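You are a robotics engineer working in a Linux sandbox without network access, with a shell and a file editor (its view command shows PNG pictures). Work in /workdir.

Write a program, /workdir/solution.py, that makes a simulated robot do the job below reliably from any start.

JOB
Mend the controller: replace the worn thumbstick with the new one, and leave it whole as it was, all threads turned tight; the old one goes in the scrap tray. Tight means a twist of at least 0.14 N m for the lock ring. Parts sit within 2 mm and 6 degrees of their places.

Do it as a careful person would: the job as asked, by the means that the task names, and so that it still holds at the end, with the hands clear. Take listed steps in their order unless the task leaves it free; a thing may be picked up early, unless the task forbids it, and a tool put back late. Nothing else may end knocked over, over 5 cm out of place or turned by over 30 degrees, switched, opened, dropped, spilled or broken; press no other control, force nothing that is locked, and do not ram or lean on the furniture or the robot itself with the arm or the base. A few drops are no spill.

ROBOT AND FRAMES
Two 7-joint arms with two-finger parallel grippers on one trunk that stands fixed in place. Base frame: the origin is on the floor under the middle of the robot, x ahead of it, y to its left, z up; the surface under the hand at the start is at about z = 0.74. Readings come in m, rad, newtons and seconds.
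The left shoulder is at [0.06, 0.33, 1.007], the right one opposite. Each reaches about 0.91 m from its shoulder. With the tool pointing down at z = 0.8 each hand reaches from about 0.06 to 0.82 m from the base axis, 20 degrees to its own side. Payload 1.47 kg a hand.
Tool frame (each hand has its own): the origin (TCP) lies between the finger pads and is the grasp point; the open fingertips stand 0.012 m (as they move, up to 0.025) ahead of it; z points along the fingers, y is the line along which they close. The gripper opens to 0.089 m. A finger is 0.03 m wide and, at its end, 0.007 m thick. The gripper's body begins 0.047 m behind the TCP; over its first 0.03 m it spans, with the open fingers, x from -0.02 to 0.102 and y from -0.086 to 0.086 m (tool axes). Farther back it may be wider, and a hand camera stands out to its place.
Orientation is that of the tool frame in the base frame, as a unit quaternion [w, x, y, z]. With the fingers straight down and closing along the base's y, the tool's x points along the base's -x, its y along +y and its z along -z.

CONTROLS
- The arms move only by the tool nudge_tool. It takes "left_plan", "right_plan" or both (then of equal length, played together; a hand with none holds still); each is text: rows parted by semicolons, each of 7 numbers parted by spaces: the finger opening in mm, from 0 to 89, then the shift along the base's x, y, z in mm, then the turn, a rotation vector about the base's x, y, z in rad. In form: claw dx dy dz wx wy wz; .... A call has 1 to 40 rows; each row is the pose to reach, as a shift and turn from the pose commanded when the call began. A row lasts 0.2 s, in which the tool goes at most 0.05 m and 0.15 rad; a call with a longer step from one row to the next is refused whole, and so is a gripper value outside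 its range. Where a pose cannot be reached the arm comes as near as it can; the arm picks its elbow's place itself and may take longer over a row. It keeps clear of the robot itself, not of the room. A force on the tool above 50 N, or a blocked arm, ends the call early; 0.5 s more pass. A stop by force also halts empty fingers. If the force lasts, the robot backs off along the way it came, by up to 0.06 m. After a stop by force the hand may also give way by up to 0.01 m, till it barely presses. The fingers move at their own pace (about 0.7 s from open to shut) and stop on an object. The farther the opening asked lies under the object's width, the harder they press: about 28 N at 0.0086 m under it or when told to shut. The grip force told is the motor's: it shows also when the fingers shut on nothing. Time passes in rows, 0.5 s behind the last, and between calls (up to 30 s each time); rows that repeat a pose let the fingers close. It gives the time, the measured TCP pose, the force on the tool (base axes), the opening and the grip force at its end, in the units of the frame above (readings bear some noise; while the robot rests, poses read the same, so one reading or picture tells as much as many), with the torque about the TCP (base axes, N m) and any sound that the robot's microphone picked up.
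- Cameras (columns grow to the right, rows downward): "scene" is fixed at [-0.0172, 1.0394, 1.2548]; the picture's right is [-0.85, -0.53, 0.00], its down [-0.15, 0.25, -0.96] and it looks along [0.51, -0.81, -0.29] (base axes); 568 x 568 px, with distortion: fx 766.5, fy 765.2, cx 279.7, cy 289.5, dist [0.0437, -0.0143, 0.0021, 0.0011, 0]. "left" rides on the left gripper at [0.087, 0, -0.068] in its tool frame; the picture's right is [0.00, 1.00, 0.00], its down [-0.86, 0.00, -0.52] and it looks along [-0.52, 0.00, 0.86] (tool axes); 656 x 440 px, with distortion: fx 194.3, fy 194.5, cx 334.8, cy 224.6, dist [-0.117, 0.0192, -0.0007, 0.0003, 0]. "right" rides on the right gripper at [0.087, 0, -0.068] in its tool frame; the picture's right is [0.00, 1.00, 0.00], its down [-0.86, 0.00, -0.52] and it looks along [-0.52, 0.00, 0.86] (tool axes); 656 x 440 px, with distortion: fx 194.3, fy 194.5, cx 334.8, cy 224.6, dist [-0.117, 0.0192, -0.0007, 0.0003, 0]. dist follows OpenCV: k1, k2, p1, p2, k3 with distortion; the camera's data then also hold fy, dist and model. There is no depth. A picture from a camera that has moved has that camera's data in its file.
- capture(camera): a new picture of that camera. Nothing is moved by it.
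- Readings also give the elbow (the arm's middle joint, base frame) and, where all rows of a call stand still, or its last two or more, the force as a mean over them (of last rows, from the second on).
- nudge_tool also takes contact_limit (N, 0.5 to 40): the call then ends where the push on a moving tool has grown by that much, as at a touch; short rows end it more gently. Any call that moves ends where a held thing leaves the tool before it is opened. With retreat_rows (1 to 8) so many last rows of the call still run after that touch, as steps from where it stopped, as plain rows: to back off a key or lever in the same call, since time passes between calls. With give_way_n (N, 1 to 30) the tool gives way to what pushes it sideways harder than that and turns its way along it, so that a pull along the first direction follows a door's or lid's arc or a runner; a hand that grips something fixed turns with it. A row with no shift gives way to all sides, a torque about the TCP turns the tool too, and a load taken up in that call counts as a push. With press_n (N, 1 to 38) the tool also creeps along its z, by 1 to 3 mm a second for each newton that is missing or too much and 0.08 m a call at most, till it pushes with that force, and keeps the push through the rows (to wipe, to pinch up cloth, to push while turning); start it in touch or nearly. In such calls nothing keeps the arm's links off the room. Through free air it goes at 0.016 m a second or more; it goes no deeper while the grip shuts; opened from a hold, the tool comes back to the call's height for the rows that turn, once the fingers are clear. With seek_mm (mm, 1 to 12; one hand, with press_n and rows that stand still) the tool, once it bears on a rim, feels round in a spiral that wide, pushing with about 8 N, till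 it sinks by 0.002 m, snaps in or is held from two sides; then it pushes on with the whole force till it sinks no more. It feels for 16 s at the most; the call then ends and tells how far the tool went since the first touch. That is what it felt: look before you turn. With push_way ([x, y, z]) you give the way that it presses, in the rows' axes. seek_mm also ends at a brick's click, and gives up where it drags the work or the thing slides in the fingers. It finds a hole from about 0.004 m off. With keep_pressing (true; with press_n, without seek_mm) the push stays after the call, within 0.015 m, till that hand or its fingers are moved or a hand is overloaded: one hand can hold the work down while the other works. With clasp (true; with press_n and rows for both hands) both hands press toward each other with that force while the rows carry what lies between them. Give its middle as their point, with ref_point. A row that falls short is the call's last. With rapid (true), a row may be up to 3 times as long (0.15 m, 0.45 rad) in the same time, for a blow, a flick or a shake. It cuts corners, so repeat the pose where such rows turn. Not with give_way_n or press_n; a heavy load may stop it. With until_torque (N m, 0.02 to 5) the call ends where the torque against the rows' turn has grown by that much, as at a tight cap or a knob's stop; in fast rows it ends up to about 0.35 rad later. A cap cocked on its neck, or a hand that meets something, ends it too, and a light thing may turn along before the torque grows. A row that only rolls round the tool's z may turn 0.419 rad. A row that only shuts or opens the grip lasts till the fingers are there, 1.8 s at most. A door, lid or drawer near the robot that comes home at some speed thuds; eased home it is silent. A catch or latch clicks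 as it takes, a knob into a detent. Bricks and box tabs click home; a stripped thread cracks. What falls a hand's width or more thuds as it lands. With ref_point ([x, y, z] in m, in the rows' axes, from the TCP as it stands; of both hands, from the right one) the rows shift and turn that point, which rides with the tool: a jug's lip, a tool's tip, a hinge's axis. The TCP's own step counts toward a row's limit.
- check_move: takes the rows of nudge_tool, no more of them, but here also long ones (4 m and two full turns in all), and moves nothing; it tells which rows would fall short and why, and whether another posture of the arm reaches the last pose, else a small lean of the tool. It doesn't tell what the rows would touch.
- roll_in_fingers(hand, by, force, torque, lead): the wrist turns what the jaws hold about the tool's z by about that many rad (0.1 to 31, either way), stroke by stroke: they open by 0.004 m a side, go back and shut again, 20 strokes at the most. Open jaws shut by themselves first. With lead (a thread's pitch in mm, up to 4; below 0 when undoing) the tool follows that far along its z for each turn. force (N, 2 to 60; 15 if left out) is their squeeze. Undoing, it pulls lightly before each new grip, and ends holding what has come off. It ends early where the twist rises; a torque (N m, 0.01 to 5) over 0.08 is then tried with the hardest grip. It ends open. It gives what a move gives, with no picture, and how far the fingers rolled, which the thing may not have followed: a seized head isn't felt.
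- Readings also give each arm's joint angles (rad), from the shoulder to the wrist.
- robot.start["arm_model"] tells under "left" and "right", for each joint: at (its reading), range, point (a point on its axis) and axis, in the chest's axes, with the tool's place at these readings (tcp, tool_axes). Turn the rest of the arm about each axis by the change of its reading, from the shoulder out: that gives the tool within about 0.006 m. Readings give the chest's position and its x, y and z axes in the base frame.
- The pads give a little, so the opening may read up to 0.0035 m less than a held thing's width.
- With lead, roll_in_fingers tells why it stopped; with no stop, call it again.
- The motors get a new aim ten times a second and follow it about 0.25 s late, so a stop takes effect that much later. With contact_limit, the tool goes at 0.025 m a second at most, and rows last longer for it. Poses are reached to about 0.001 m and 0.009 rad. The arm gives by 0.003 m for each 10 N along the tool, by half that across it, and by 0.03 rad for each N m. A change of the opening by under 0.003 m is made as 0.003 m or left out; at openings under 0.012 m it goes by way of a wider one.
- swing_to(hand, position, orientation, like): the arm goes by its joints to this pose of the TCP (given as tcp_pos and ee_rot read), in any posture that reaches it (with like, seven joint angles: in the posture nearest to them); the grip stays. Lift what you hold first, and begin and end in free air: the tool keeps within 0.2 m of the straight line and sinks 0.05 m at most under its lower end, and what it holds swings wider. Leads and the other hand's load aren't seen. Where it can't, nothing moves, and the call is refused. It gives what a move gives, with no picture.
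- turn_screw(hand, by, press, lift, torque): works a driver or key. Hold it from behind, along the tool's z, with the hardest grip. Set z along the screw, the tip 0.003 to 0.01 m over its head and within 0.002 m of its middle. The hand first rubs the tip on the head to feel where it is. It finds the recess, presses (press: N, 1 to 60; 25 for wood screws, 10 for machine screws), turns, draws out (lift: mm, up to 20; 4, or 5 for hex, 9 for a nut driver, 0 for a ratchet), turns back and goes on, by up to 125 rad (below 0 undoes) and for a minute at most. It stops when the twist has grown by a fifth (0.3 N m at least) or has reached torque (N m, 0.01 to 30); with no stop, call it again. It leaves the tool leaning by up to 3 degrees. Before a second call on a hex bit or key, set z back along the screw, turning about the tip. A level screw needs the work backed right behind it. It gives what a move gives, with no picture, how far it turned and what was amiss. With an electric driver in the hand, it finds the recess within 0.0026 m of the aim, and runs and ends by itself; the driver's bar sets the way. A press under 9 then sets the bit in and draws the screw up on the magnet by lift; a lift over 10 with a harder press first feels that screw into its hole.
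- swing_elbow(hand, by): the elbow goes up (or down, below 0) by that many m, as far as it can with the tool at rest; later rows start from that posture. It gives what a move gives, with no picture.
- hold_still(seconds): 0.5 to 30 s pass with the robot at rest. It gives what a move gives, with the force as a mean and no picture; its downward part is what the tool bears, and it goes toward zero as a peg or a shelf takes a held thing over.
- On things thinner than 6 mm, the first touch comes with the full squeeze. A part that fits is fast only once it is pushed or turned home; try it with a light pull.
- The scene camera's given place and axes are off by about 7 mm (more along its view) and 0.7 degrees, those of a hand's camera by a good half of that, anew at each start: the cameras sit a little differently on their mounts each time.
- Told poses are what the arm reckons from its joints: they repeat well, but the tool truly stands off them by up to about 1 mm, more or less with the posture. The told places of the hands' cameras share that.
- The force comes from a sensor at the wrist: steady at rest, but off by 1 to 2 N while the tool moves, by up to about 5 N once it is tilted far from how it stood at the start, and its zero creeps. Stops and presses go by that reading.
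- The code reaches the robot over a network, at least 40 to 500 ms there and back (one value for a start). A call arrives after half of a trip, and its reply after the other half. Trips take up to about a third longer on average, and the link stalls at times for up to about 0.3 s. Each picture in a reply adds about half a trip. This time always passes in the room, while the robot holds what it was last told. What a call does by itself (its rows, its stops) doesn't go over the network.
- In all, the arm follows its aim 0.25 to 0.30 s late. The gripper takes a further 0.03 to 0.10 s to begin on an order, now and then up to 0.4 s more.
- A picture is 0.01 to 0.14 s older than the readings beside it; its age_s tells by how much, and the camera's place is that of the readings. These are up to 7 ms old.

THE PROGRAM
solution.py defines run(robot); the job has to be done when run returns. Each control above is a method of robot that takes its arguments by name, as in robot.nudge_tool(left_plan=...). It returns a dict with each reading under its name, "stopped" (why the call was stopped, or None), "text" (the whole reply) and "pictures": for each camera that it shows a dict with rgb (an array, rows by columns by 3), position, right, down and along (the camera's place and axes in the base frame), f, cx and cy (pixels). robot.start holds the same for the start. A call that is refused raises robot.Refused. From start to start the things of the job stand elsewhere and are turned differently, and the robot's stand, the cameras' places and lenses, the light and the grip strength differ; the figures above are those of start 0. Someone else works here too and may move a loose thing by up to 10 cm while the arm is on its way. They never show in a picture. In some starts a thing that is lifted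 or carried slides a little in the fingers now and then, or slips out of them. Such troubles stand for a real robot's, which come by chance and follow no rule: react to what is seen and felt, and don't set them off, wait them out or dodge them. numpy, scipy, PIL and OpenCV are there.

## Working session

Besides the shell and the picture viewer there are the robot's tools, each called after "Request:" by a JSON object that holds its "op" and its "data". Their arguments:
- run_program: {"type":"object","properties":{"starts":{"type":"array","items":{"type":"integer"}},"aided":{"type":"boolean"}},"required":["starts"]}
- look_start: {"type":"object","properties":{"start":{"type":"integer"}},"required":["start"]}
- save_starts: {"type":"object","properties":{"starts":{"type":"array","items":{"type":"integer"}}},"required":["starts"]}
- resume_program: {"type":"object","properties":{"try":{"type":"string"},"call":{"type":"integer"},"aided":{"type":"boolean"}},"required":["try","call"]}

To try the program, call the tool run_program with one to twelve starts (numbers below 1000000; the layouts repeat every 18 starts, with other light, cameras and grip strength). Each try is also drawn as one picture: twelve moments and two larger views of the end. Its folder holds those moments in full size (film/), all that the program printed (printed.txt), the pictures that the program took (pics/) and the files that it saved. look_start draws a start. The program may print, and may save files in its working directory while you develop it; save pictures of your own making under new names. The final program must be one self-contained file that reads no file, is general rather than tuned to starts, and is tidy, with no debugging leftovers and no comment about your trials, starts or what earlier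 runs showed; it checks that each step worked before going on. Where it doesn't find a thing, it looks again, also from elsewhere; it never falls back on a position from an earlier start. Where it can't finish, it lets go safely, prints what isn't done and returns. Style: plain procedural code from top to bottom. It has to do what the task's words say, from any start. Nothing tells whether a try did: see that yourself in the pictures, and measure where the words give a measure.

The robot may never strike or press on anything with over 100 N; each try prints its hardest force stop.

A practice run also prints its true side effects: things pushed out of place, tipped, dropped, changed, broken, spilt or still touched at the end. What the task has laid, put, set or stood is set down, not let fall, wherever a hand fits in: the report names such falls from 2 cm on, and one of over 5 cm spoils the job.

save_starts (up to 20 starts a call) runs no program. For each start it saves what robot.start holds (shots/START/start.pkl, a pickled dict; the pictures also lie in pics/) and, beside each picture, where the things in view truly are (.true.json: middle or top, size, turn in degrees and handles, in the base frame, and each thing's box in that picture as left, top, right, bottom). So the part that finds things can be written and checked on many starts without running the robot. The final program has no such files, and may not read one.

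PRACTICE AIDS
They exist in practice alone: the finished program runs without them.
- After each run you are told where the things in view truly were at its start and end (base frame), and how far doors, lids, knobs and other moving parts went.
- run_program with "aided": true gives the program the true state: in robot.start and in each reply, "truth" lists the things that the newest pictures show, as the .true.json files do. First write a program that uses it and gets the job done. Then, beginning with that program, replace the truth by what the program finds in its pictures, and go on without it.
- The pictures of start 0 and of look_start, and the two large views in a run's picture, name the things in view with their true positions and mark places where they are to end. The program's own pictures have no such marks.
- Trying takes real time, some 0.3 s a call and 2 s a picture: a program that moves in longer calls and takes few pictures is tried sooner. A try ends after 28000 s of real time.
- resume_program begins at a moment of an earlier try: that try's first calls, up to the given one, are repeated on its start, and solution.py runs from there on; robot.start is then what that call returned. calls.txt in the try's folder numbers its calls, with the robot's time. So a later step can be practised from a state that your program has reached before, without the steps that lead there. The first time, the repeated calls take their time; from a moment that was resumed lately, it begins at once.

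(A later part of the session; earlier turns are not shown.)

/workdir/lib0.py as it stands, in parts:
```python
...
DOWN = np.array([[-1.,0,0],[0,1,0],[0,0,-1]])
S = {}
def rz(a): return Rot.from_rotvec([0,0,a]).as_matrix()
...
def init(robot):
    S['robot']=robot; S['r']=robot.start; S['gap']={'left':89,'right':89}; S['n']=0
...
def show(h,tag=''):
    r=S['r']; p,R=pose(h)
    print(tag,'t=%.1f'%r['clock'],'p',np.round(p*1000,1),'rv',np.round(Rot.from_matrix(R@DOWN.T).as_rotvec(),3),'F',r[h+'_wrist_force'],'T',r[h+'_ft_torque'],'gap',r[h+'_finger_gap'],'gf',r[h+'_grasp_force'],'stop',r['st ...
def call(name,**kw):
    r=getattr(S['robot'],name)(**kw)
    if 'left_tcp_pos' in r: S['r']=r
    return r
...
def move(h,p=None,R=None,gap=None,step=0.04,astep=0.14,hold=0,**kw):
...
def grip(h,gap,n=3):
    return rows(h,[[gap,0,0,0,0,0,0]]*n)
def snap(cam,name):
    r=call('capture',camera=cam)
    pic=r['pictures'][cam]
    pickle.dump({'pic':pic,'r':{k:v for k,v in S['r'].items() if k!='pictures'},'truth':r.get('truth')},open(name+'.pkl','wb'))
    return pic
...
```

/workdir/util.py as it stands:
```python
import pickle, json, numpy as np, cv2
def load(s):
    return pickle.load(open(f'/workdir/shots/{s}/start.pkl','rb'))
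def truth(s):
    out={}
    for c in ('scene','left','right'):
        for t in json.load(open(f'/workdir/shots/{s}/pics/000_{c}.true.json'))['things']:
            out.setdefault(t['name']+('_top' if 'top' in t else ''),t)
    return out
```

Request:
{"op": "run_program", "data": {"starts": [9], "aided": true}}

```text
start 9: the program ran to its end; ended at 27 s after 24 calls; force stops 0; side effects: none; picture: runs/002_start9/film.png
truly, at the start (base frame, m): new thumbstick middle [0.53, 0.227, 0.756], turned 86.0 degrees; face plate middle [0.575, 0.09, 0.798], turned -90.0 degrees; lock ring middle [0.575, 0.09, 0.788], turned -90.0 degrees; worn thumbstick middle [0.582, 0.09, 0.8], turned -90.0 degrees; scrap tray top [0.473, -0.205, 0.744], turned 138.0 degrees; scrap tray middle [0.473, -0.205, 0.753], turned 138.0 degrees; leaflet middle [0.812, 0.031, 0.873], turned -85.0 degrees
truly, at the end (base frame, m): new thumbstick middle [0.53, 0.227, 0.756], turned 86.0 degrees; face plate middle [0.575, 0.09, 0.798], turned -90.0 degrees; lock ring middle [0.575, 0.09, 0.788], turned -90.0 degrees; worn thumbstick middle [0.582, 0.09, 0.8], turned -90.0 degrees; scrap tray top [0.473, -0.205, 0.744], turned 138.0 degrees; leaflet middle [0.812, 0.031, 0.873], turned -85.0 degrees; scrap tray middle [0.473, -0.205, 0.753], turned 138.0 degrees
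 -0.05] gap 0.0888 gf 0.1 stop None q7 -2.93
clock: 6.3
left_tcp_pos: [0.7197, 0.1496, 0.9895]
left_ee_rot: [0.223, 0.002, 0.975, 0.0]
left_wrist_force: [0.9, 0.6, -0.6]
left_ft_torque: [-0.06, 0.11, -0.05]
left_finger_gap: 0.0888
left_grasp_force: 0.1
left_joint angles: [0.702, 0.468, -0.497, 1.578, 0.136, 0.714, -2.93]
left_elbow: [0.2081, 0.2369, 1.2481]
right_tcp_pos: [0.3517, -0.2671, 1.0352]
right_ee_rot: [-0.001, -0.007, 1.0, -0.004]
right_wrist_force: [-0.3, 0.0, -0.1]
right_ft_torque: [0.01, -0.04, -0.01]
right_finger_gap: 0.0888
right_grasp_force: 0.0
right_joint angles: [0.607, -0.653, -0.29, 2.391, -0.187, 1.393, -2.745]
right_elbow: [-0.045, -0.4211, 1.27]
left joints allow a turn about the tool's z of: [0.175, -6.283]
chest position: [0.0, 0.0001, 1.007]
chest axes: [[1.0, -0.0001, 0.0], [0.0001, 1.0, 0.0], [0.0, 0.0, 1.0]]
hardest press of base, trunk or arm so far: 95 N
stops so far: 1 dict_keys(['stopped', 'text', 'clock', 'left_tcp_pos', 'left_ee_rot', 'left_wrist_force', 'left_ft_torque', 'left_finger_gap', 'left_grasp_force', 'left_joint angles', 'left_elbow', 'right_tcp_pos', 'right_ee_rot', 'right_wrist_force', 'right_ft_torque', 'right_finger_gap', 'right_grasp_force', 'right_joint angles', 'right_elbow', "left joints allow a turn about the tool's z of", 'chest position', 'chest axes', 'hardest press of base, trunk or arm so far', 'stops so far', 'truth', 'pictures']) dict_keys([])
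 t=8.5 p [730.8  51.5 990.6] rv [-0.002 -0.452  0.004] F [0.4, 0.4, -0.4] T [-0.04, 0.05, -0.03] gap 0.0888 gf 0.1 stop None q7 -2.756
 t=10.6 p [739.7 -50.  990.7] rv [ 0.002 -0.448 -0.002] F [0.4, 0.6, -0.6] T [-0.05, 0.04, -0.04] gap 0.0888 gf 0.0 stop None q7 -2.623
 t=13.3 p [680.7 148.6 909.4] rv [ 0.002 -0.45  -0.002] F [0.1, 0.5, -0.3] T [-0.05, 0.0, -0.02] gap 0.0888 gf 0.0 stop None q7 -2.89
 t=15.4 p [690.   32.6 910.6] rv [-0.004 -0.454  0.002] F [-0.1, 0.2, -0.5] T [0.0, -0.01, 0.0] gap 0.0888 gf 0.0 stop None q7 -2.693
 t=18.8 p [594.7  89.8 850. ] rv [0.    0.002 0.002] F [-0.4, -0.5, -0.3] T [0.08, -0.07, 0.0] gap 0.0888 gf 0.1 stop None q7 -2.88
 t=20.1 p [645.3  89.4 820. ] rv [0.    0.004 0.002] F [-0.4, -0.6, -0.4] T [0.08, -0.07, 0.0] gap 0.0888 gf 0.0 stop None q7 -2.913
 t=23.9 p [541.  226.5 799.7] rv [ 0.004  0.    -0.002] F [0.1, -0.9, -0.4] T [0.13, 0.0, 0.01] gap 0.0888 gf 0.1 stop None q7 -3.063
 t=25.8 p [581.  227.4 769.8] rv [-0.002 -0.002  0.   ] F [0.3, -0.9, -0.7] T [0.12, 0.05, 0.0] gap 0.0888 gf 0.0 stop None q7 -3.077
```

```bash
cd /workdir; ls runs/002_start9 runs/002_start9/*/; cat runs/002_start9/calls.txt | cut -c1-400; head -c 3000 runs/002_start9/printed.txt
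```

```text
runs/002_start9:
c0.pkl
c1.pkl
calls.txt
film
film.png
leaf0.pkl
leaf1.pkl
leaf2.pkl
leaf3.pkl
leaf4.pkl
n0.pkl
n1.pkl
pics
printed.txt
solution.py

runs/002_start9/film/:
00_0s.png
01_0s.png
02_6s.png
03_6s.png
04_13s.png
05_13s.png
06_19s.png
07_19s.png
08_24s.png
09_24s.png
10_27s.png
11_27s.png

runs/002_start9/pics/:
000_left.json
000_left.png
000_right.json
000_right.png
000_scene.json
000_scene.png
004_left.json
004_left.png
006_left.json
006_left.png
008_left.json
008_left.png
011_left.json
011_left.png
013_left.json
013_left.png
017_left.json
017_left.png
019_left.json
019_left.png
024_left.json
024_left.png
027_left.json
027_left.png
1 3.5 s nudge_tool
2 6.3 s nudge_tool
3 6.3 s capture
4 8.5 s nudge_tool
5 8.5 s capture
6 10.6 s nudge_tool
7 10.6 s capture
8 13.3 s nudge_tool
9 13.3 s capture
10 15.4 s nudge_tool
11 15.4 s capture
12 17.7 s nudge_tool
13 18.8 s nudge_tool
14 18.9 s capture
15 20.1 s nudge_tool
16 20.1 s capture
17 21.1 s nudge_tool
18 22.9 s nudge_tool
19 23.9 s nudge_tool
20 23.9 s capture
21 25.0 s nudge_tool
22 25.8 s nudge_tool
23 25.9 s capture
24 27.3 s nudge_tool
[{'name': 'new thumbstick', 'centre': [0.53, 0.227, 0.756], 'size': [0.017, 0.017, 0.033], 'yaw': 86.0, 'tilt': 0, 'foot_top_z': [0.74, 0.773]}, {'name': 'face plate', 'centre': [0.575, 0.09, 0.798], 'size': [0.047, 0.047, 0.017], 'yaw': -90.0, 'tilt': 0, 'foot_top_z': [0.789, 0.806]}, {'name': 'lock ring', 'centre': [0.575, 0.09, 0.788], 'size': [0.054, 0.054, 0.012], 'yaw': -90.0, 'tilt': 0, 'foot_top_z': [0.782, 0.794]}, {'name': 'worn thumbstick', 'centre': [0.582, 0.09, 0.8], 'size': [0.017, 0.017, 0.033], 'yaw': -90.0, 'tilt': 0, 'foot_top_z': [0.784, 0.817]}, {'name': 'scrap tray', 'top': [0.473, -0.205, 0.744], 'size': [0.104, 0.079], 'yaw': 138.0}, {'name':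 'scrap tray', 'centre': [0.473, -0.205, 0.753], 'size': [0.11, 0.085, 0.026], 'yaw': 138.0, 'tilt': 0, 'foot_top_z': [0.74, 0.766]}, {'name': 'leaflet', 'centre': [0.812, 0.031, 0.873], 'size': [0.42, 0.193, 0.265], 'yaw': -85.0, 'tilt': 0, 'foot_top_z': [0.74, 1.005]}]
 t=6.3 p [719.7 149.6 989.5] rv [ 0.    -0.45  -0.004] F [0.9, 0.6, -0.6] T [-0.06, 0.11, -0.05] gap 0.0888 gf 0.1 stop None q7 -2.93
clock: 6.3
left_tcp_pos: [0.7197, 0.1496, 0.9895]
left_ee_rot: [0.223, 0.002, 0.975, 0.0]
left_wrist_force: [0.9, 0.6, -0.6]
left_ft_torque: [-0.06, 0.11, -0.05]
left_finger_gap: 0.0888
left_grasp_force: 0.1
left_joint angles: [0.702, 0.468, -0.497, 1.578, 0.136, 0.714, -2.93]
left_elbow: [0.2081, 0.2369, 1.2481]
right_tcp_pos: [0.3517, -0.2671, 1.0352]
right_ee_rot: [-0.001, -0.007, 1.0, -0.004]
right_wrist_force: [-0.3, 0.0, -0.1]
right_ft_torque: [0.01, -0.04, -0.01]
right_finger_gap: 0.0888
right_grasp_force: 0.0
right_joint angles: [0.607, -0.653, -0.29, 2.391, -0.187, 1.393, -2.745]
right_elbow: [-0.045, -0.4211, 1.27]
left joints allow a turn about the tool's z of: [0.175, -6.283]
chest position: [0.0, 0.0001, 1.007]
chest axes: [[1.0, -0.0001, 0.0], [0.0001, 1.0, 0.0], [0.0, 0.0, 1.0]]
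hardest press of base, trunk or arm so far: 95 N
stops so far: 1 dict_keys(['stopped', 'text', 'clock', 'left_tcp_pos', 'left_ee_rot', 'left_wrist_force', 'left_ft_torque', 'left_finger_gap', 'left_grasp_force', 'left_joint angles', 'left_elbow', 'right_tcp_pos', 'right_ee_rot', 'right_wrist_force', 'right_ft_torque', 'right_finger_gap', 'right_grasp_force', 'right_joint angles', 'right_elbow', "left joints allow a turn about the tool's z of", 'chest position', 'chest axes', 'hardest press of base, trunk or arm so far', 'stops so far', 'truth', 'pictures']) dict_keys([])
 t=8.5 p [730.8  51.5 990.6] rv [-0.002 -0.452  0.004] F [0.4, 0.4, -0.4] T [-0.04, 0.05, -0.03] gap 0.0888 gf 0.1 stop None q7 -2.756
 t=10.6 p [739.7 -50.  990.7] rv [ 0.002 -0.448 -0.002] F [0.4, 0.6, -0.6] T [-0.05, 0.04, -0.04] gap 0.0888 gf 0.0 stop None q7 -2.623
 t=13.3 p [680.7 148.6 909.4] rv [ 0.002 -0.45  -0.002] F [0.1, 0.5, -0.3] T [-0.05, 0.0, -0.02] gap 0.0888 gf 0.0 stop None q7 -2.89
 t=15.4 p [690.   32.6 910.6] rv [-0.004 -0.454  0.002] F [-0.1, 0.2, -0.5] T [0.0, -0.01, 0.0] gap 0.0888 gf 0.0 stop None q7 -2.69
```

View /workdir/runs/002_start9/film.png

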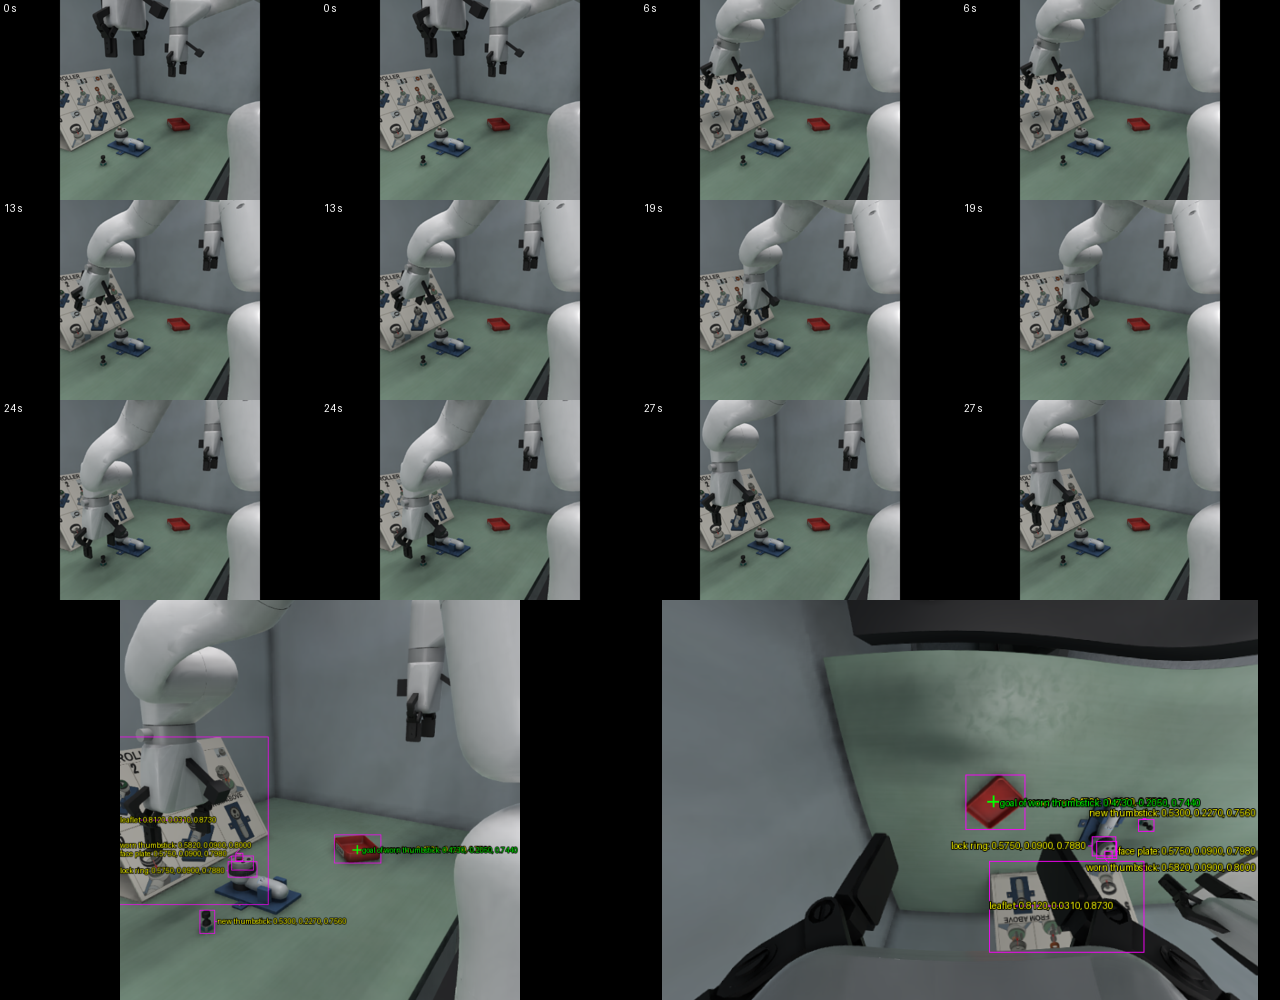

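```bash
cd /workdir; cat >> util.py <<'E'
def pk(path): return pickle.load(open(path,'rb'))
def proj(pic,P):
    P=np.atleast_2d(P)-pic['position']
    x=P@pic['right']; y=P@pic['down']; z=P@pic['along']
    x=x/z; y=y/z; k1,k2,p1,p2,k3=pic['dist']; r2=x*x+y*y
    k=1+k1*r2+k2*r2*r2+k3*r2**3
    xd=x*k+2*p1*x*y+p2*(r2+2*x*x); yd=y*k+p1*(r2+2*y*y)+2*p2*x*y
    return np.stack([pic['f']*xd+pic['cx'],pic['fy']*yd+pic['cy']],-1)
def view(pic,target,half,n=600,up=(0,0,1)):
    "virtual pinhole view towards target"
    a=np.array(target)-pic['position']; a/=np.linalg.norm(a)
    r=np.cross(a,up); r/=np.linalg.norm(r); d=np.cross(a,r)
    u=np.linspace(-half,half,n); U,V=np.meshgrid(u,u)
    P=np.array(target)+U[...,None]*r+V[...,None]*d
    uv=proj(pic,P.reshape(-1,3)).reshape(n,n,2).astype(np.float32)
    return cv2.remap(pic['rgb'],uv[...,0],uv[...,1],cv2.INTER_CUBIC)
def save(name,im): cv2.imwrite('/workdir/tmp/'+name+'.png',np.ascontiguousarray(im[...,::-1]) if im.ndim==3 else im)
def gam(im,g=0.6): return (255*(im/255.)**g).astype(np.uint8)
E
python3 -c "
from util import *
D='runs/002_start9/'
ims=[cv2.resize(pk(D+'leaf%d.pkl'%i)['pic']['rgb'][::-1,::-1][80:,100:560],None,fx=2,fy=2,interpolation=cv2.INTER_CUBIC) for i in (0,2,3,4)]
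save('a',np.vstack([np.hstack(ims[:2]),np.hstack(ims[2:])]))
ims=[view(pk(D+'c%d.pkl'%i)['pic'],[0.575,0.09,0.795],0.04,up=(1,0,0)) for i in (0,1)]+[view(pk(D+'n%d.pkl'%i)['pic'],[0.53,0.227,0.756],0.025,up=(1,0,0)) for i in (0,1)]
save('b',gam(np.vstack([np.hstack(ims[:2]),np.hstack(ims[2:])])))
"
```

```text
(no output)
```

View /workdir/tmp/a.png

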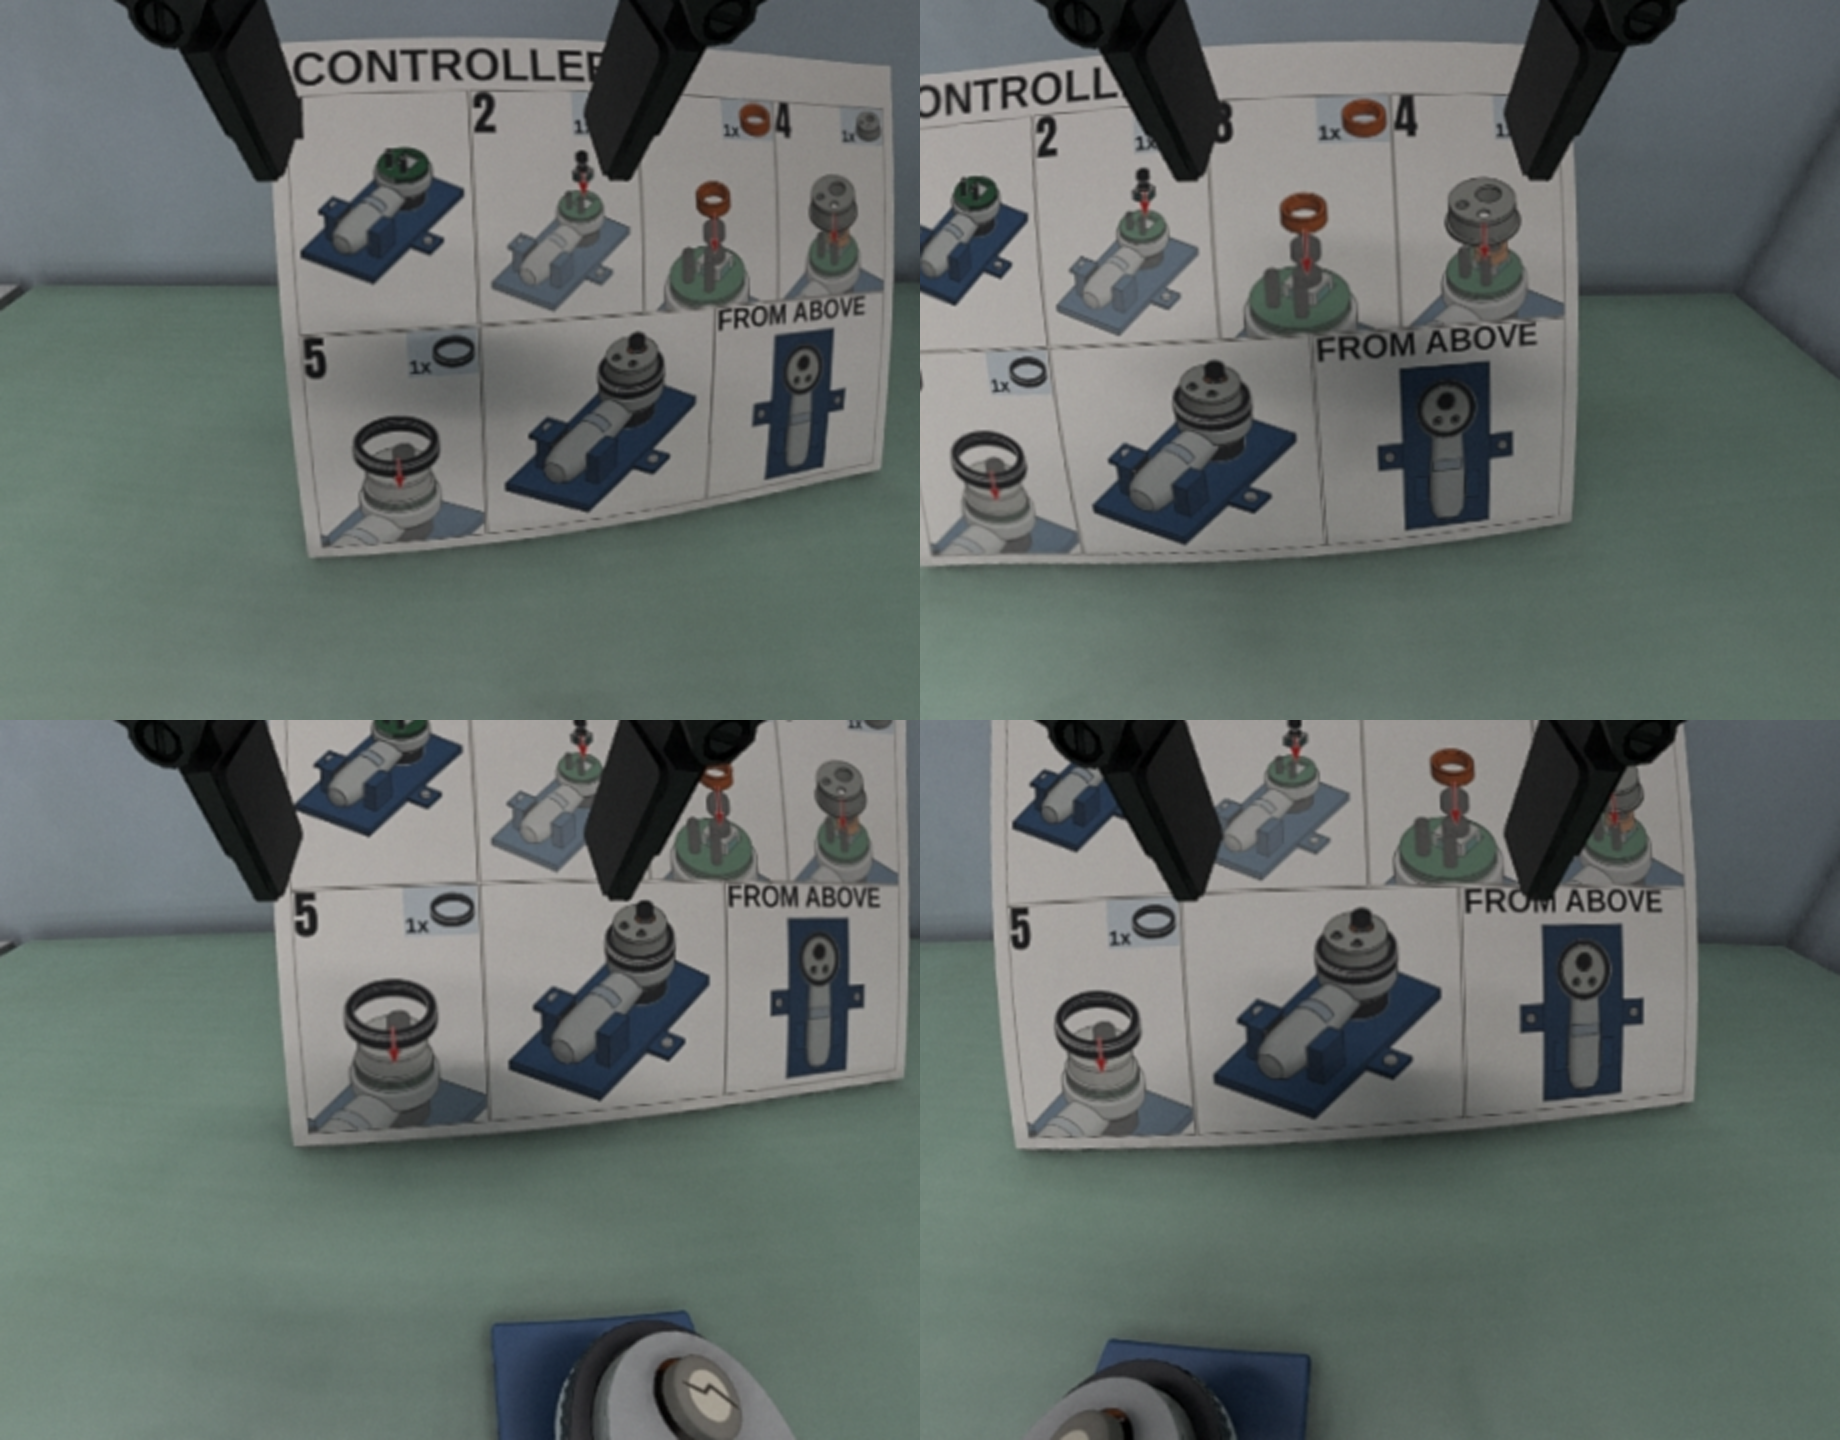

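View /workdir/tmp/b.png

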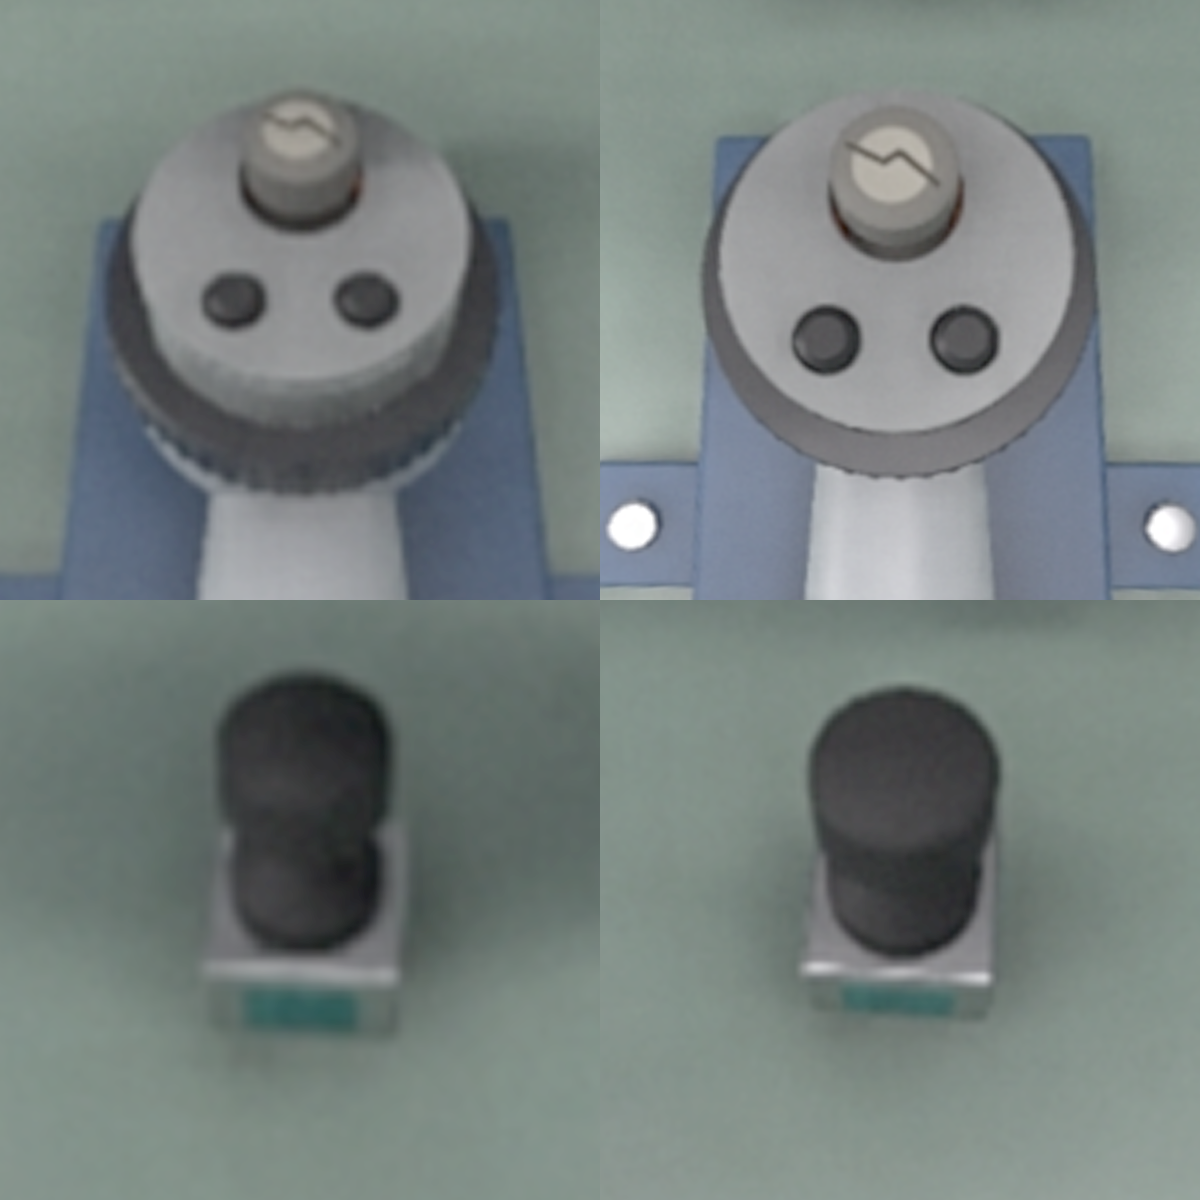

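```bash
cd /workdir; cat lib0.py > solution.py; cat >> solution.py <<'E'
def run(robot):
    init(robot)
    c=np.array([0.575,0.09,0.8]); n=np.array([0.53,0.227,0.756])
    h='left'
    # views of the new stick
    move(h,[0.53,0.227,0.95]); show(h)
    for i,a in enumerate([0,0.8,1.6]):
        u=rz(a)@np.array([1.,0,0])
        move(h,n+u*0.02+[0,0,0.12],rz(a)@DOWN); show(h)
        move(h,n+u*0.02+[0,0,0.01],rz(a)@DOWN); show(h); snap(h,'n%d'%i)
        move(h,n+u*0.02+[0,0,0.12],rz(a)@DOWN); show(h)
    move(h,c+[0,0,0.1],rz(1.0)@DOWN,gap=70); show(h); print(S['r']['text'])
    snap('scene','s0')
    move(h,c+[0,0,0.02],rz(1.0)@DOWN); show(h)
    move(h,c+[0,0,0.004],rz(1.0)@DOWN,contact_limit=5); show(h)
    snap('scene','s1'); snap(h,'g0')
    grip(h,50); show(h)
    snap('scene','s2'); snap(h,'g1')
    r=call('roll_in_fingers',hand=h,by=-6.28,lead=-2.0,force=20); print(r['text'])
    r=snap(h,'g2'); snap('scene','s3')
    print(S['r']['truth'])
E
```

```text
(no output)
```

Request:
{"op": "run_program", "data": {"starts": [9], "aided": true}}

```text
start 9: the program ran to its end; ended at 44 s after 25 calls; force stops 0; side effects: none; picture: runs/003_start9/film.png
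truly, at the start (base frame, m): new thumbstick middle [0.53, 0.227, 0.756], turned 86.0 degrees; face plate middle [0.575, 0.09, 0.798], turned -90.0 degrees; lock ring middle [0.575, 0.09, 0.788], turned -90.0 degrees; worn thumbstick middle [0.582, 0.09, 0.8], turned -90.0 degrees; scrap tray top [0.473, -0.205, 0.744], turned 138.0 degrees; scrap tray middle [0.473, -0.205, 0.753], turned 138.0 degrees; leaflet middle [0.812, 0.031, 0.873], turned -85.0 degrees
truly, at the end (base frame, m): new thumbstick middle [0.438, 0.238, 0.756], turned 91.0 degrees; dust collar middle [0.582, 0.09, 0.799], turned -90.0 degrees; face plate middle [0.575, 0.09, 0.798], turned -90.0 degrees; lock ring middle [0.575, 0.09, 0.79], turned -90.0 degrees; worn thumbstick middle [0.582, 0.09, 0.8], turned -90.0 degrees; scrap tray top [0.473, -0.205, 0.744], turned 138.0 degrees; leaflet middle [0.812, 0.031, 0.873], turned -85.0 degrees; scrap tray middle [0.473, -0.205, 0.753], turned 138.0 degrees
2]
left joints allow a turn about the tool's z of: [1.396, -5.411]
chest position: [0.0, 0.0001, 1.007]
chest axes: [[1.0, 0.0, 0.0], [0.0, 1.0, 0.0], [0.0, 0.0, 1.0]]
 t=16.9 p [574.1  89.8 819.9] rv [-0.004  0.002  1.003] F [-0.4, -0.5, -0.2] T [0.08, -0.07, -0.01] gap 0.07 gf 0.0 stop None q7 -1.784
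 t=18.1 p [574.6  90.  804.5] rv [-0.004  0.002  1.003] F [-0.3, -0.7, -0.1] T [0.1, -0.04, 0.0] gap 0.07 gf 0.1 stop None q7 -1.787
 t=20.2 p [574.4  89.8 804.8] rv [ 0.002 -0.004  1.001] F [-0.5, -0.1, -0.3] T [0.1, -0.03, -0.06] gap 0.0536 gf 17.3 stop None q7 -1.782
clock: 44.0
left_tcp_pos: [0.5754, 0.091, 0.807]
left_ee_rot: [-0.002, 0.879, 0.477, 0.002]
left_wrist_force: [-0.3, -0.3, -0.7]
left_mean force: [-0.14, -0.41, -0.72]
left_ft_torque: [0.05, -0.04, 0.0]
left_finger_gap: 0.0668
left_grasp_force: 0.1
left_joint angles: [0.92, 0.599, -0.555, 1.799, 0.396, 0.857, 1.175]
left_elbow: [0.2039, 0.186, 1.224]
right_tcp_pos: [0.4448, -0.1284, 1.018]
right_ee_rot: [0.0, 0.0, 1.0, 0.0]
right_wrist_force: [-0.1, 0.1, -0.4]
right_mean force: [-0.15, 0.14, -0.19]
right_ft_torque: [-0.01, -0.03, 0.0]
right_finger_gap: 0.0888
right_grasp_force: 0.0
right_joint angles: [0.815, -0.154, -0.311, 2.053, -0.049, 1.236, -2.618]
right_elbow: [0.075, -0.3381, 1.3042]
chest position: [0.0, 0.0001, 1.007]
chest axes: [[1.0, 0.0, 0.0], [0.0, 1.0, 0.0], [0.0, 0.0, 1.0]]
fingers rolled: -6.283
strokes: 3
[{'name': 'new thumbstick', 'centre': [0.438, 0.238, 0.756], 'size': [0.017, 0.017, 0.033], 'yaw': 91.0, 'tilt': 0, 'foot_top_z': [0.74, 0.773]}, {'name': 'dust collar', 'centre': [0.582, 0.09, 0.799], 'size': [0.022, 0.022, 0.008], 'yaw': -90.0, 'tilt': 0, 'foot_top_z': [0.795, 0.803]}, {'name': 'face plate', 'centre': [0.575, 0.09, 0.798], 'size': [0.047, 0.047, 0.017], 'yaw': -90.0, 'tilt': 0, 'foot_top_z': [0.789, 0.806]}, {'name': 'lock ring', 'centre': [0.575, 0.09, 0.79], 'size': [0.054, 0.054, 0.012], 'yaw': -90.0, 'tilt': 0, 'foot_top_z': [0.784, 0.796]}, {'name': 'worn thumbstick', 'centre': [0.582, 0.09, 0.8], 'size': [0.017, 0.017, 0.033], 'yaw': -90.0, 'tilt': 0, 'foot_top_z':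 [0.784, 0.817]}, {'name': 'scrap tray', 'top': [0.473, -0.205, 0.744], 'size': [0.104, 0.079], 'yaw': 138.0}, {'name': 'leaflet', 'centre': [0.812, 0.031, 0.873], 'size': [0.42, 0.193, 0.265], 'yaw': -85.0, 'tilt': 0, 'foot_top_z': [0.74, 1.005]}, {'name': 'scrap tray', 'centre': [0.473, -0.205, 0.753], 'size': [0.11, 0.085, 0.026], 'yaw': 138.0, 'tilt': 0, 'foot_top_z': [0.74, 0.766]}]
```

```bash
cd /workdir; cat runs/003_start9/calls.txt; grep -v '^left\|^right\|^chest' runs/003_start9/printed.txt | cut -c1-250; python3 -c "
from util import *
D='runs/003_start9/'
ims=[]
for i in range(3):
    d=pk(D+'n%d.pkl'%i); t=[t for t in d['truth'] if t['name']=='new thumbstick']
    print(t)
    if t: ims.append(view(d['pic'],t[0]['centre'],0.025,n=500))
ims2=[view(pk(D+'s%d.pkl'%i)['pic'],[0.575,0.09,0.795],0.06,n=500) for i in (1,2,3)]
ims3=[view(pk(D+'g%d.pkl'%i)['pic'],[0.575,0.09,0.795],0.05,n=500) for i in (0,1,2)]
while len(ims)<3: ims.append(ims2[0]*0)
save('b',gam(np.vstack([np.hstack(ims),np.hstack(ims2),np.hstack(ims3)])))
"
```

```text
1 2.0 s nudge_tool
2 3.0 s nudge_tool
3 4.2 s nudge_tool
4 4.2 s capture
5 5.5 s nudge_tool
6 7.2 s nudge_tool
7 8.5 s nudge_tool
8 8.5 s capture
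9 9.7 s nudge_tool
10 11.5 s nudge_tool
11 12.7 s nudge_tool
12 12.8 s capture
13 14.0 s nudge_tool
14 15.6 s nudge_tool
15 15.7 s capture
16 16.9 s nudge_tool
17 18.1 s nudge_tool
18 18.1 s capture
19 18.2 s capture
20 20.2 s nudge_tool
21 20.3 s capture
22 20.4 s capture
23 44.0 s roll_in_fingers
24 44.0 s capture
25 44.1 s capture
 t=2.0 p [529.8 227.1 949.5] rv [ 0.002  0.002 -0.002] F [-0.2, -0.4, -0.3] T [0.05, -0.04, 0.01] gap 0.0888 gf 0.0 stop None q7 -2.96
 t=3.0 p [550.4 227.2 876.3] rv [ 0.002  0.004 -0.002] F [-0.3, -0.8, -0.4] T [0.12, -0.05, 0.0] gap 0.0888 gf 0.1 stop None q7 -3.058
 t=4.2 p [550.1 226.8 766.3] rv [ 0.002 -0.006 -0.002] F [-0.2, -0.3, -0.2] T [0.04, -0.05, -0.01] gap 0.0888 gf 0.0 stop None q7 -3.058
 t=5.5 p [549.3 227.1 875.8] rv [-0.006  0.     0.008] F [-0.5, -0.7, -0.4] T [0.12, -0.07, 0.01] gap 0.0888 gf 0.1 stop None q7 -2.971
 t=7.2 p [544.2 240.7 875.9] rv [-0.004 -0.002  0.795] F [-0.2, -0.8, -0.3] T [0.12, -0.04, 0.0] gap 0.0888 gf 0.0 stop None q7 -2.215
 t=8.5 p [544.6 241.9 766.8] rv [0.002 0.006 0.801] F [0.2, -0.4, -0.3] T [0.06, 0.01, -0.02] gap 0.0888 gf 0.1 stop None q7 -2.29
 t=9.7 p [542.7 241.4 875.7] rv [ 0.002 -0.002  0.799] F [0.3, -0.5, -0.1] T [0.07, 0.04, 0.01] gap 0.0888 gf 0.0 stop None q7 -2.204
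 t=11.5 p [530.2 247.  875.6] rv [ 0.004 -0.002  1.602] F [0.0, -0.5, -0.4] T [0.07, 0.0, 0.0] gap 0.0888 gf 0.0 stop None q7 -1.41
 t=12.7 p [529.7 246.8 766.6] rv [-0.002  0.004  1.6  ] F [-0.2, -1.0, 0.4] T [0.13, -0.05, 0.01] gap 0.0888 gf 0.1 stop None q7 -1.525
 t=14.0 p [528.5 247.7 875.2] rv [ 0.    -0.002  1.602] F [-0.2, -0.4, 0.0] T [0.06, -0.02, 0.01] gap 0.0888 gf 0.0 stop None q7 -1.41
 t=15.6 p [576.2  90.  899.8] rv [0.004 0.    0.993] F [-0.2, -0.7, -0.7] T [0.12, -0.05, 0.02] gap 0.07 gf 0.1 stop None q7 -1.775
clock: 15.6
 t=16.9 p [574.1  89.8 819.9] rv [-0.004  0.002  1.003] F [-0.4, -0.5, -0.2] T [0.08, -0.07, -0.01] gap 0.07 gf 0.0 stop None q7 -1.784
 t=18.1 p [574.6  90.  804.5] rv [-0.004  0.002  1.003] F [-0.3, -0.7, -0.1] T [0.1, -0.04, 0.0] gap 0.07 gf 0.1 stop None q7 -1.787
 t=20.2 p [574.4  89.8 804.8] rv [ 0.002 -0.004  1.001] F [-0.5, -0.1, -0.3] T [0.1, -0.03, -0.06] gap 0.0536 gf 17.3 stop None q7 -1.782
clock: 44.0
fingers rolled: -6.283
strokes: 3
[{'name': 'new thumbstick', 'centre': [0.438, 0.238, 0.756], 'size': [0.017, 0.017, 0.033], 'yaw': 91.0, 'tilt': 0, 'foot_top_z': [0.74, 0.773]}, {'name': 'dust collar', 'centre': [0.582, 0.09, 0.799], 'size': [0.022, 0.022, 0.008], 'yaw': -90.0, 'ti
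[{'name': 'new thumbstick', 'centre': [0.458, 0.235, 0.756], 'size': [0.017, 0.017, 0.033], 'yaw': 91.0, 'tilt': 0, 'foot_top_z': [0.74, 0.773]}]
[{'name': 'new thumbstick', 'centre': [0.438, 0.238, 0.756], 'size': [0.017, 0.017, 0.033], 'yaw': 91.0, 'tilt': 0, 'foot_top_z': [0.74, 0.773]}]
[{'name': 'new thumbstick', 'centre': [0.438, 0.238, 0.756], 'size': [0.017, 0.017, 0.033], 'yaw': 91.0, 'tilt': 0, 'foot_top_z': [0.74, 0.773]}]
```

View /workdir/tmp/b.png

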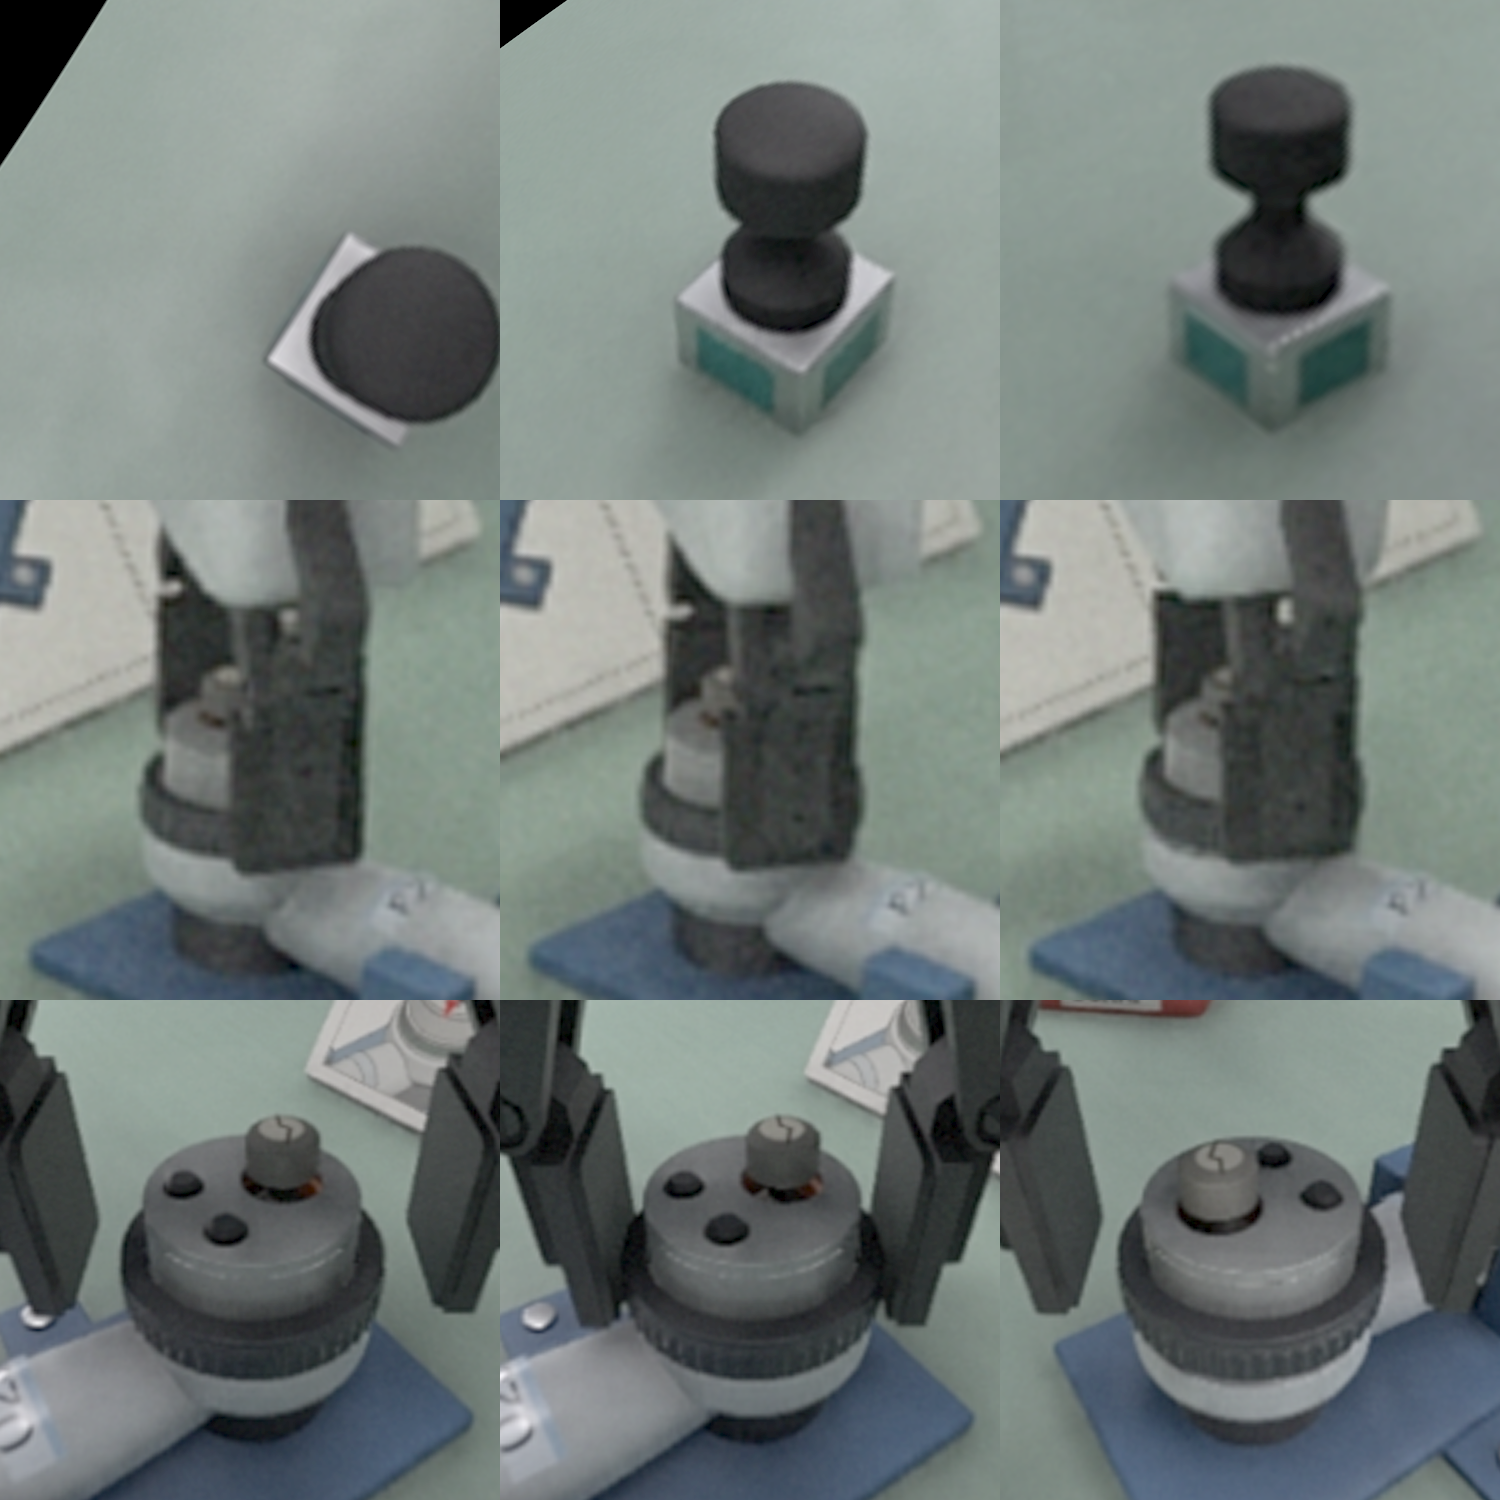

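```bash
cd /workdir; cat >> lib0.py <<'E'
def brief(r):
    print('   ',[l for l in r['text'].split('\n') if not l.startswith(('left_','right_','chest','clock'))])
def tr(*names):
    for t in S['r'].get('truth',[]):
        if any(n in t['name'] for n in names) and 'centre' in t: print('      T',t['name'],t['centre'],t['yaw'],t['tilt'],t['foot_top_z'])
E
cat lib0.py > solution.py; cat >> solution.py <<'E'
def run(robot):
    init(robot)
    c=np.array([0.575,0.09,0.8])
    h='left'
    for i in range(5):
        r=call('roll_in_fingers',hand=h,by=-6.28,lead=-2.0,force=20); brief(r); show(h)
        snap(h,'g%d'%i); snap('scene','s%d'%i); tr('ring','plate')
        if r['left_finger_gap']<0.057: break
    print(r['text'])
E
```

```text
(no output)
```

Request:
{"op": "resume_program", "data": {"try": "003_start9", "call": 23, "aided": true}}

```text
start 9: the program ran to its end; ended at 78 s after 3 calls; force stops 0; side effects: service ring is still touched; picture: runs/004_start9/film.png
truly, at the start (base frame, m): new thumbstick middle [0.53, 0.227, 0.756], turned 86.0 degrees; face plate middle [0.575, 0.09, 0.798], turned -90.0 degrees; lock ring middle [0.575, 0.09, 0.788], turned -90.0 degrees; worn thumbstick middle [0.582, 0.09, 0.8], turned -90.0 degrees; scrap tray top [0.473, -0.205, 0.744], turned 138.0 degrees; scrap tray middle [0.473, -0.205, 0.753], turned 138.0 degrees; leaflet middle [0.812, 0.031, 0.873], turned -85.0 degrees
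truly, at the end (base frame, m): new thumbstick middle [0.438, 0.238, 0.756], turned 91.0 degrees; dust collar middle [0.582, 0.09, 0.799], turned -90.0 degrees; face plate middle [0.575, 0.09, 0.798], turned -90.0 degrees; lock ring middle [0.575, 0.09, 0.797], turned -90.0 degrees; worn thumbstick middle [0.582, 0.09, 0.8], turned -90.0 degrees; scrap tray top [0.473, -0.205, 0.744], turned 138.0 degrees; leaflet middle [0.812, 0.031, 0.873], turned -85.0 degrees; scrap tray middle [0.473, -0.205, 0.753], turned 138.0 degrees
    ['fingers rolled: -6.283', 'strokes: 4', 'stopped: it has come off its thread and is still held']
 t=77.3 p [574.9  90.2 815.4] rv [ 2.00e-03  1.70e-02 -2.15e+00] F [-0.4, -0.2, -0.5] T [0.03, -0.07, -0.01] gap 0.0532 gf 27.4 stop it has come off its thread and is still held q7 1.269
      T face plate [0.575, 0.09, 0.798] -90.0 0 [0.789, 0.806]
      T lock ring [0.575, 0.09, 0.797] -90.0 0 [0.791, 0.803]
clock: 77.3
left_tcp_pos: [0.5749, 0.0902, 0.8154]
left_ee_rot: [-0.007, 0.88, 0.476, 0.001]
left_wrist_force: [-0.4, -0.2, -0.5]
left_ft_torque: [0.03, -0.07, -0.01]
left_finger_gap: 0.0532
left_grasp_force: 27.4
left_joint angles: [0.773, 0.546, -0.384, 1.794, 0.248, 0.859, 1.269]
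left_elbow: [0.2121, 0.2089, 1.2321]
right_tcp_pos: [0.4448, -0.1284, 1.018]
right_ee_rot: [0.0, 0.0, 1.0, 0.0]
right_wrist_force: [0.0, 0.3, -0.1]
right_ft_torque: [-0.03, 0.0, 0.01]
right_finger_gap: 0.0888
right_grasp_force: 0.0
right_joint angles: [0.815, -0.154, -0.311, 2.053, -0.049, 1.236, -2.618]
right_elbow: [0.075, -0.3381, 1.3042]
chest position: [0.0, 0.0001, 1.007]
chest axes: [[1.0, 0.0, 0.0], [0.0, 1.0, 0.0], [0.0, 0.0, 1.0]]
fingers rolled: -6.283
strokes: 4
stopped: it has come off its thread and is still held
```

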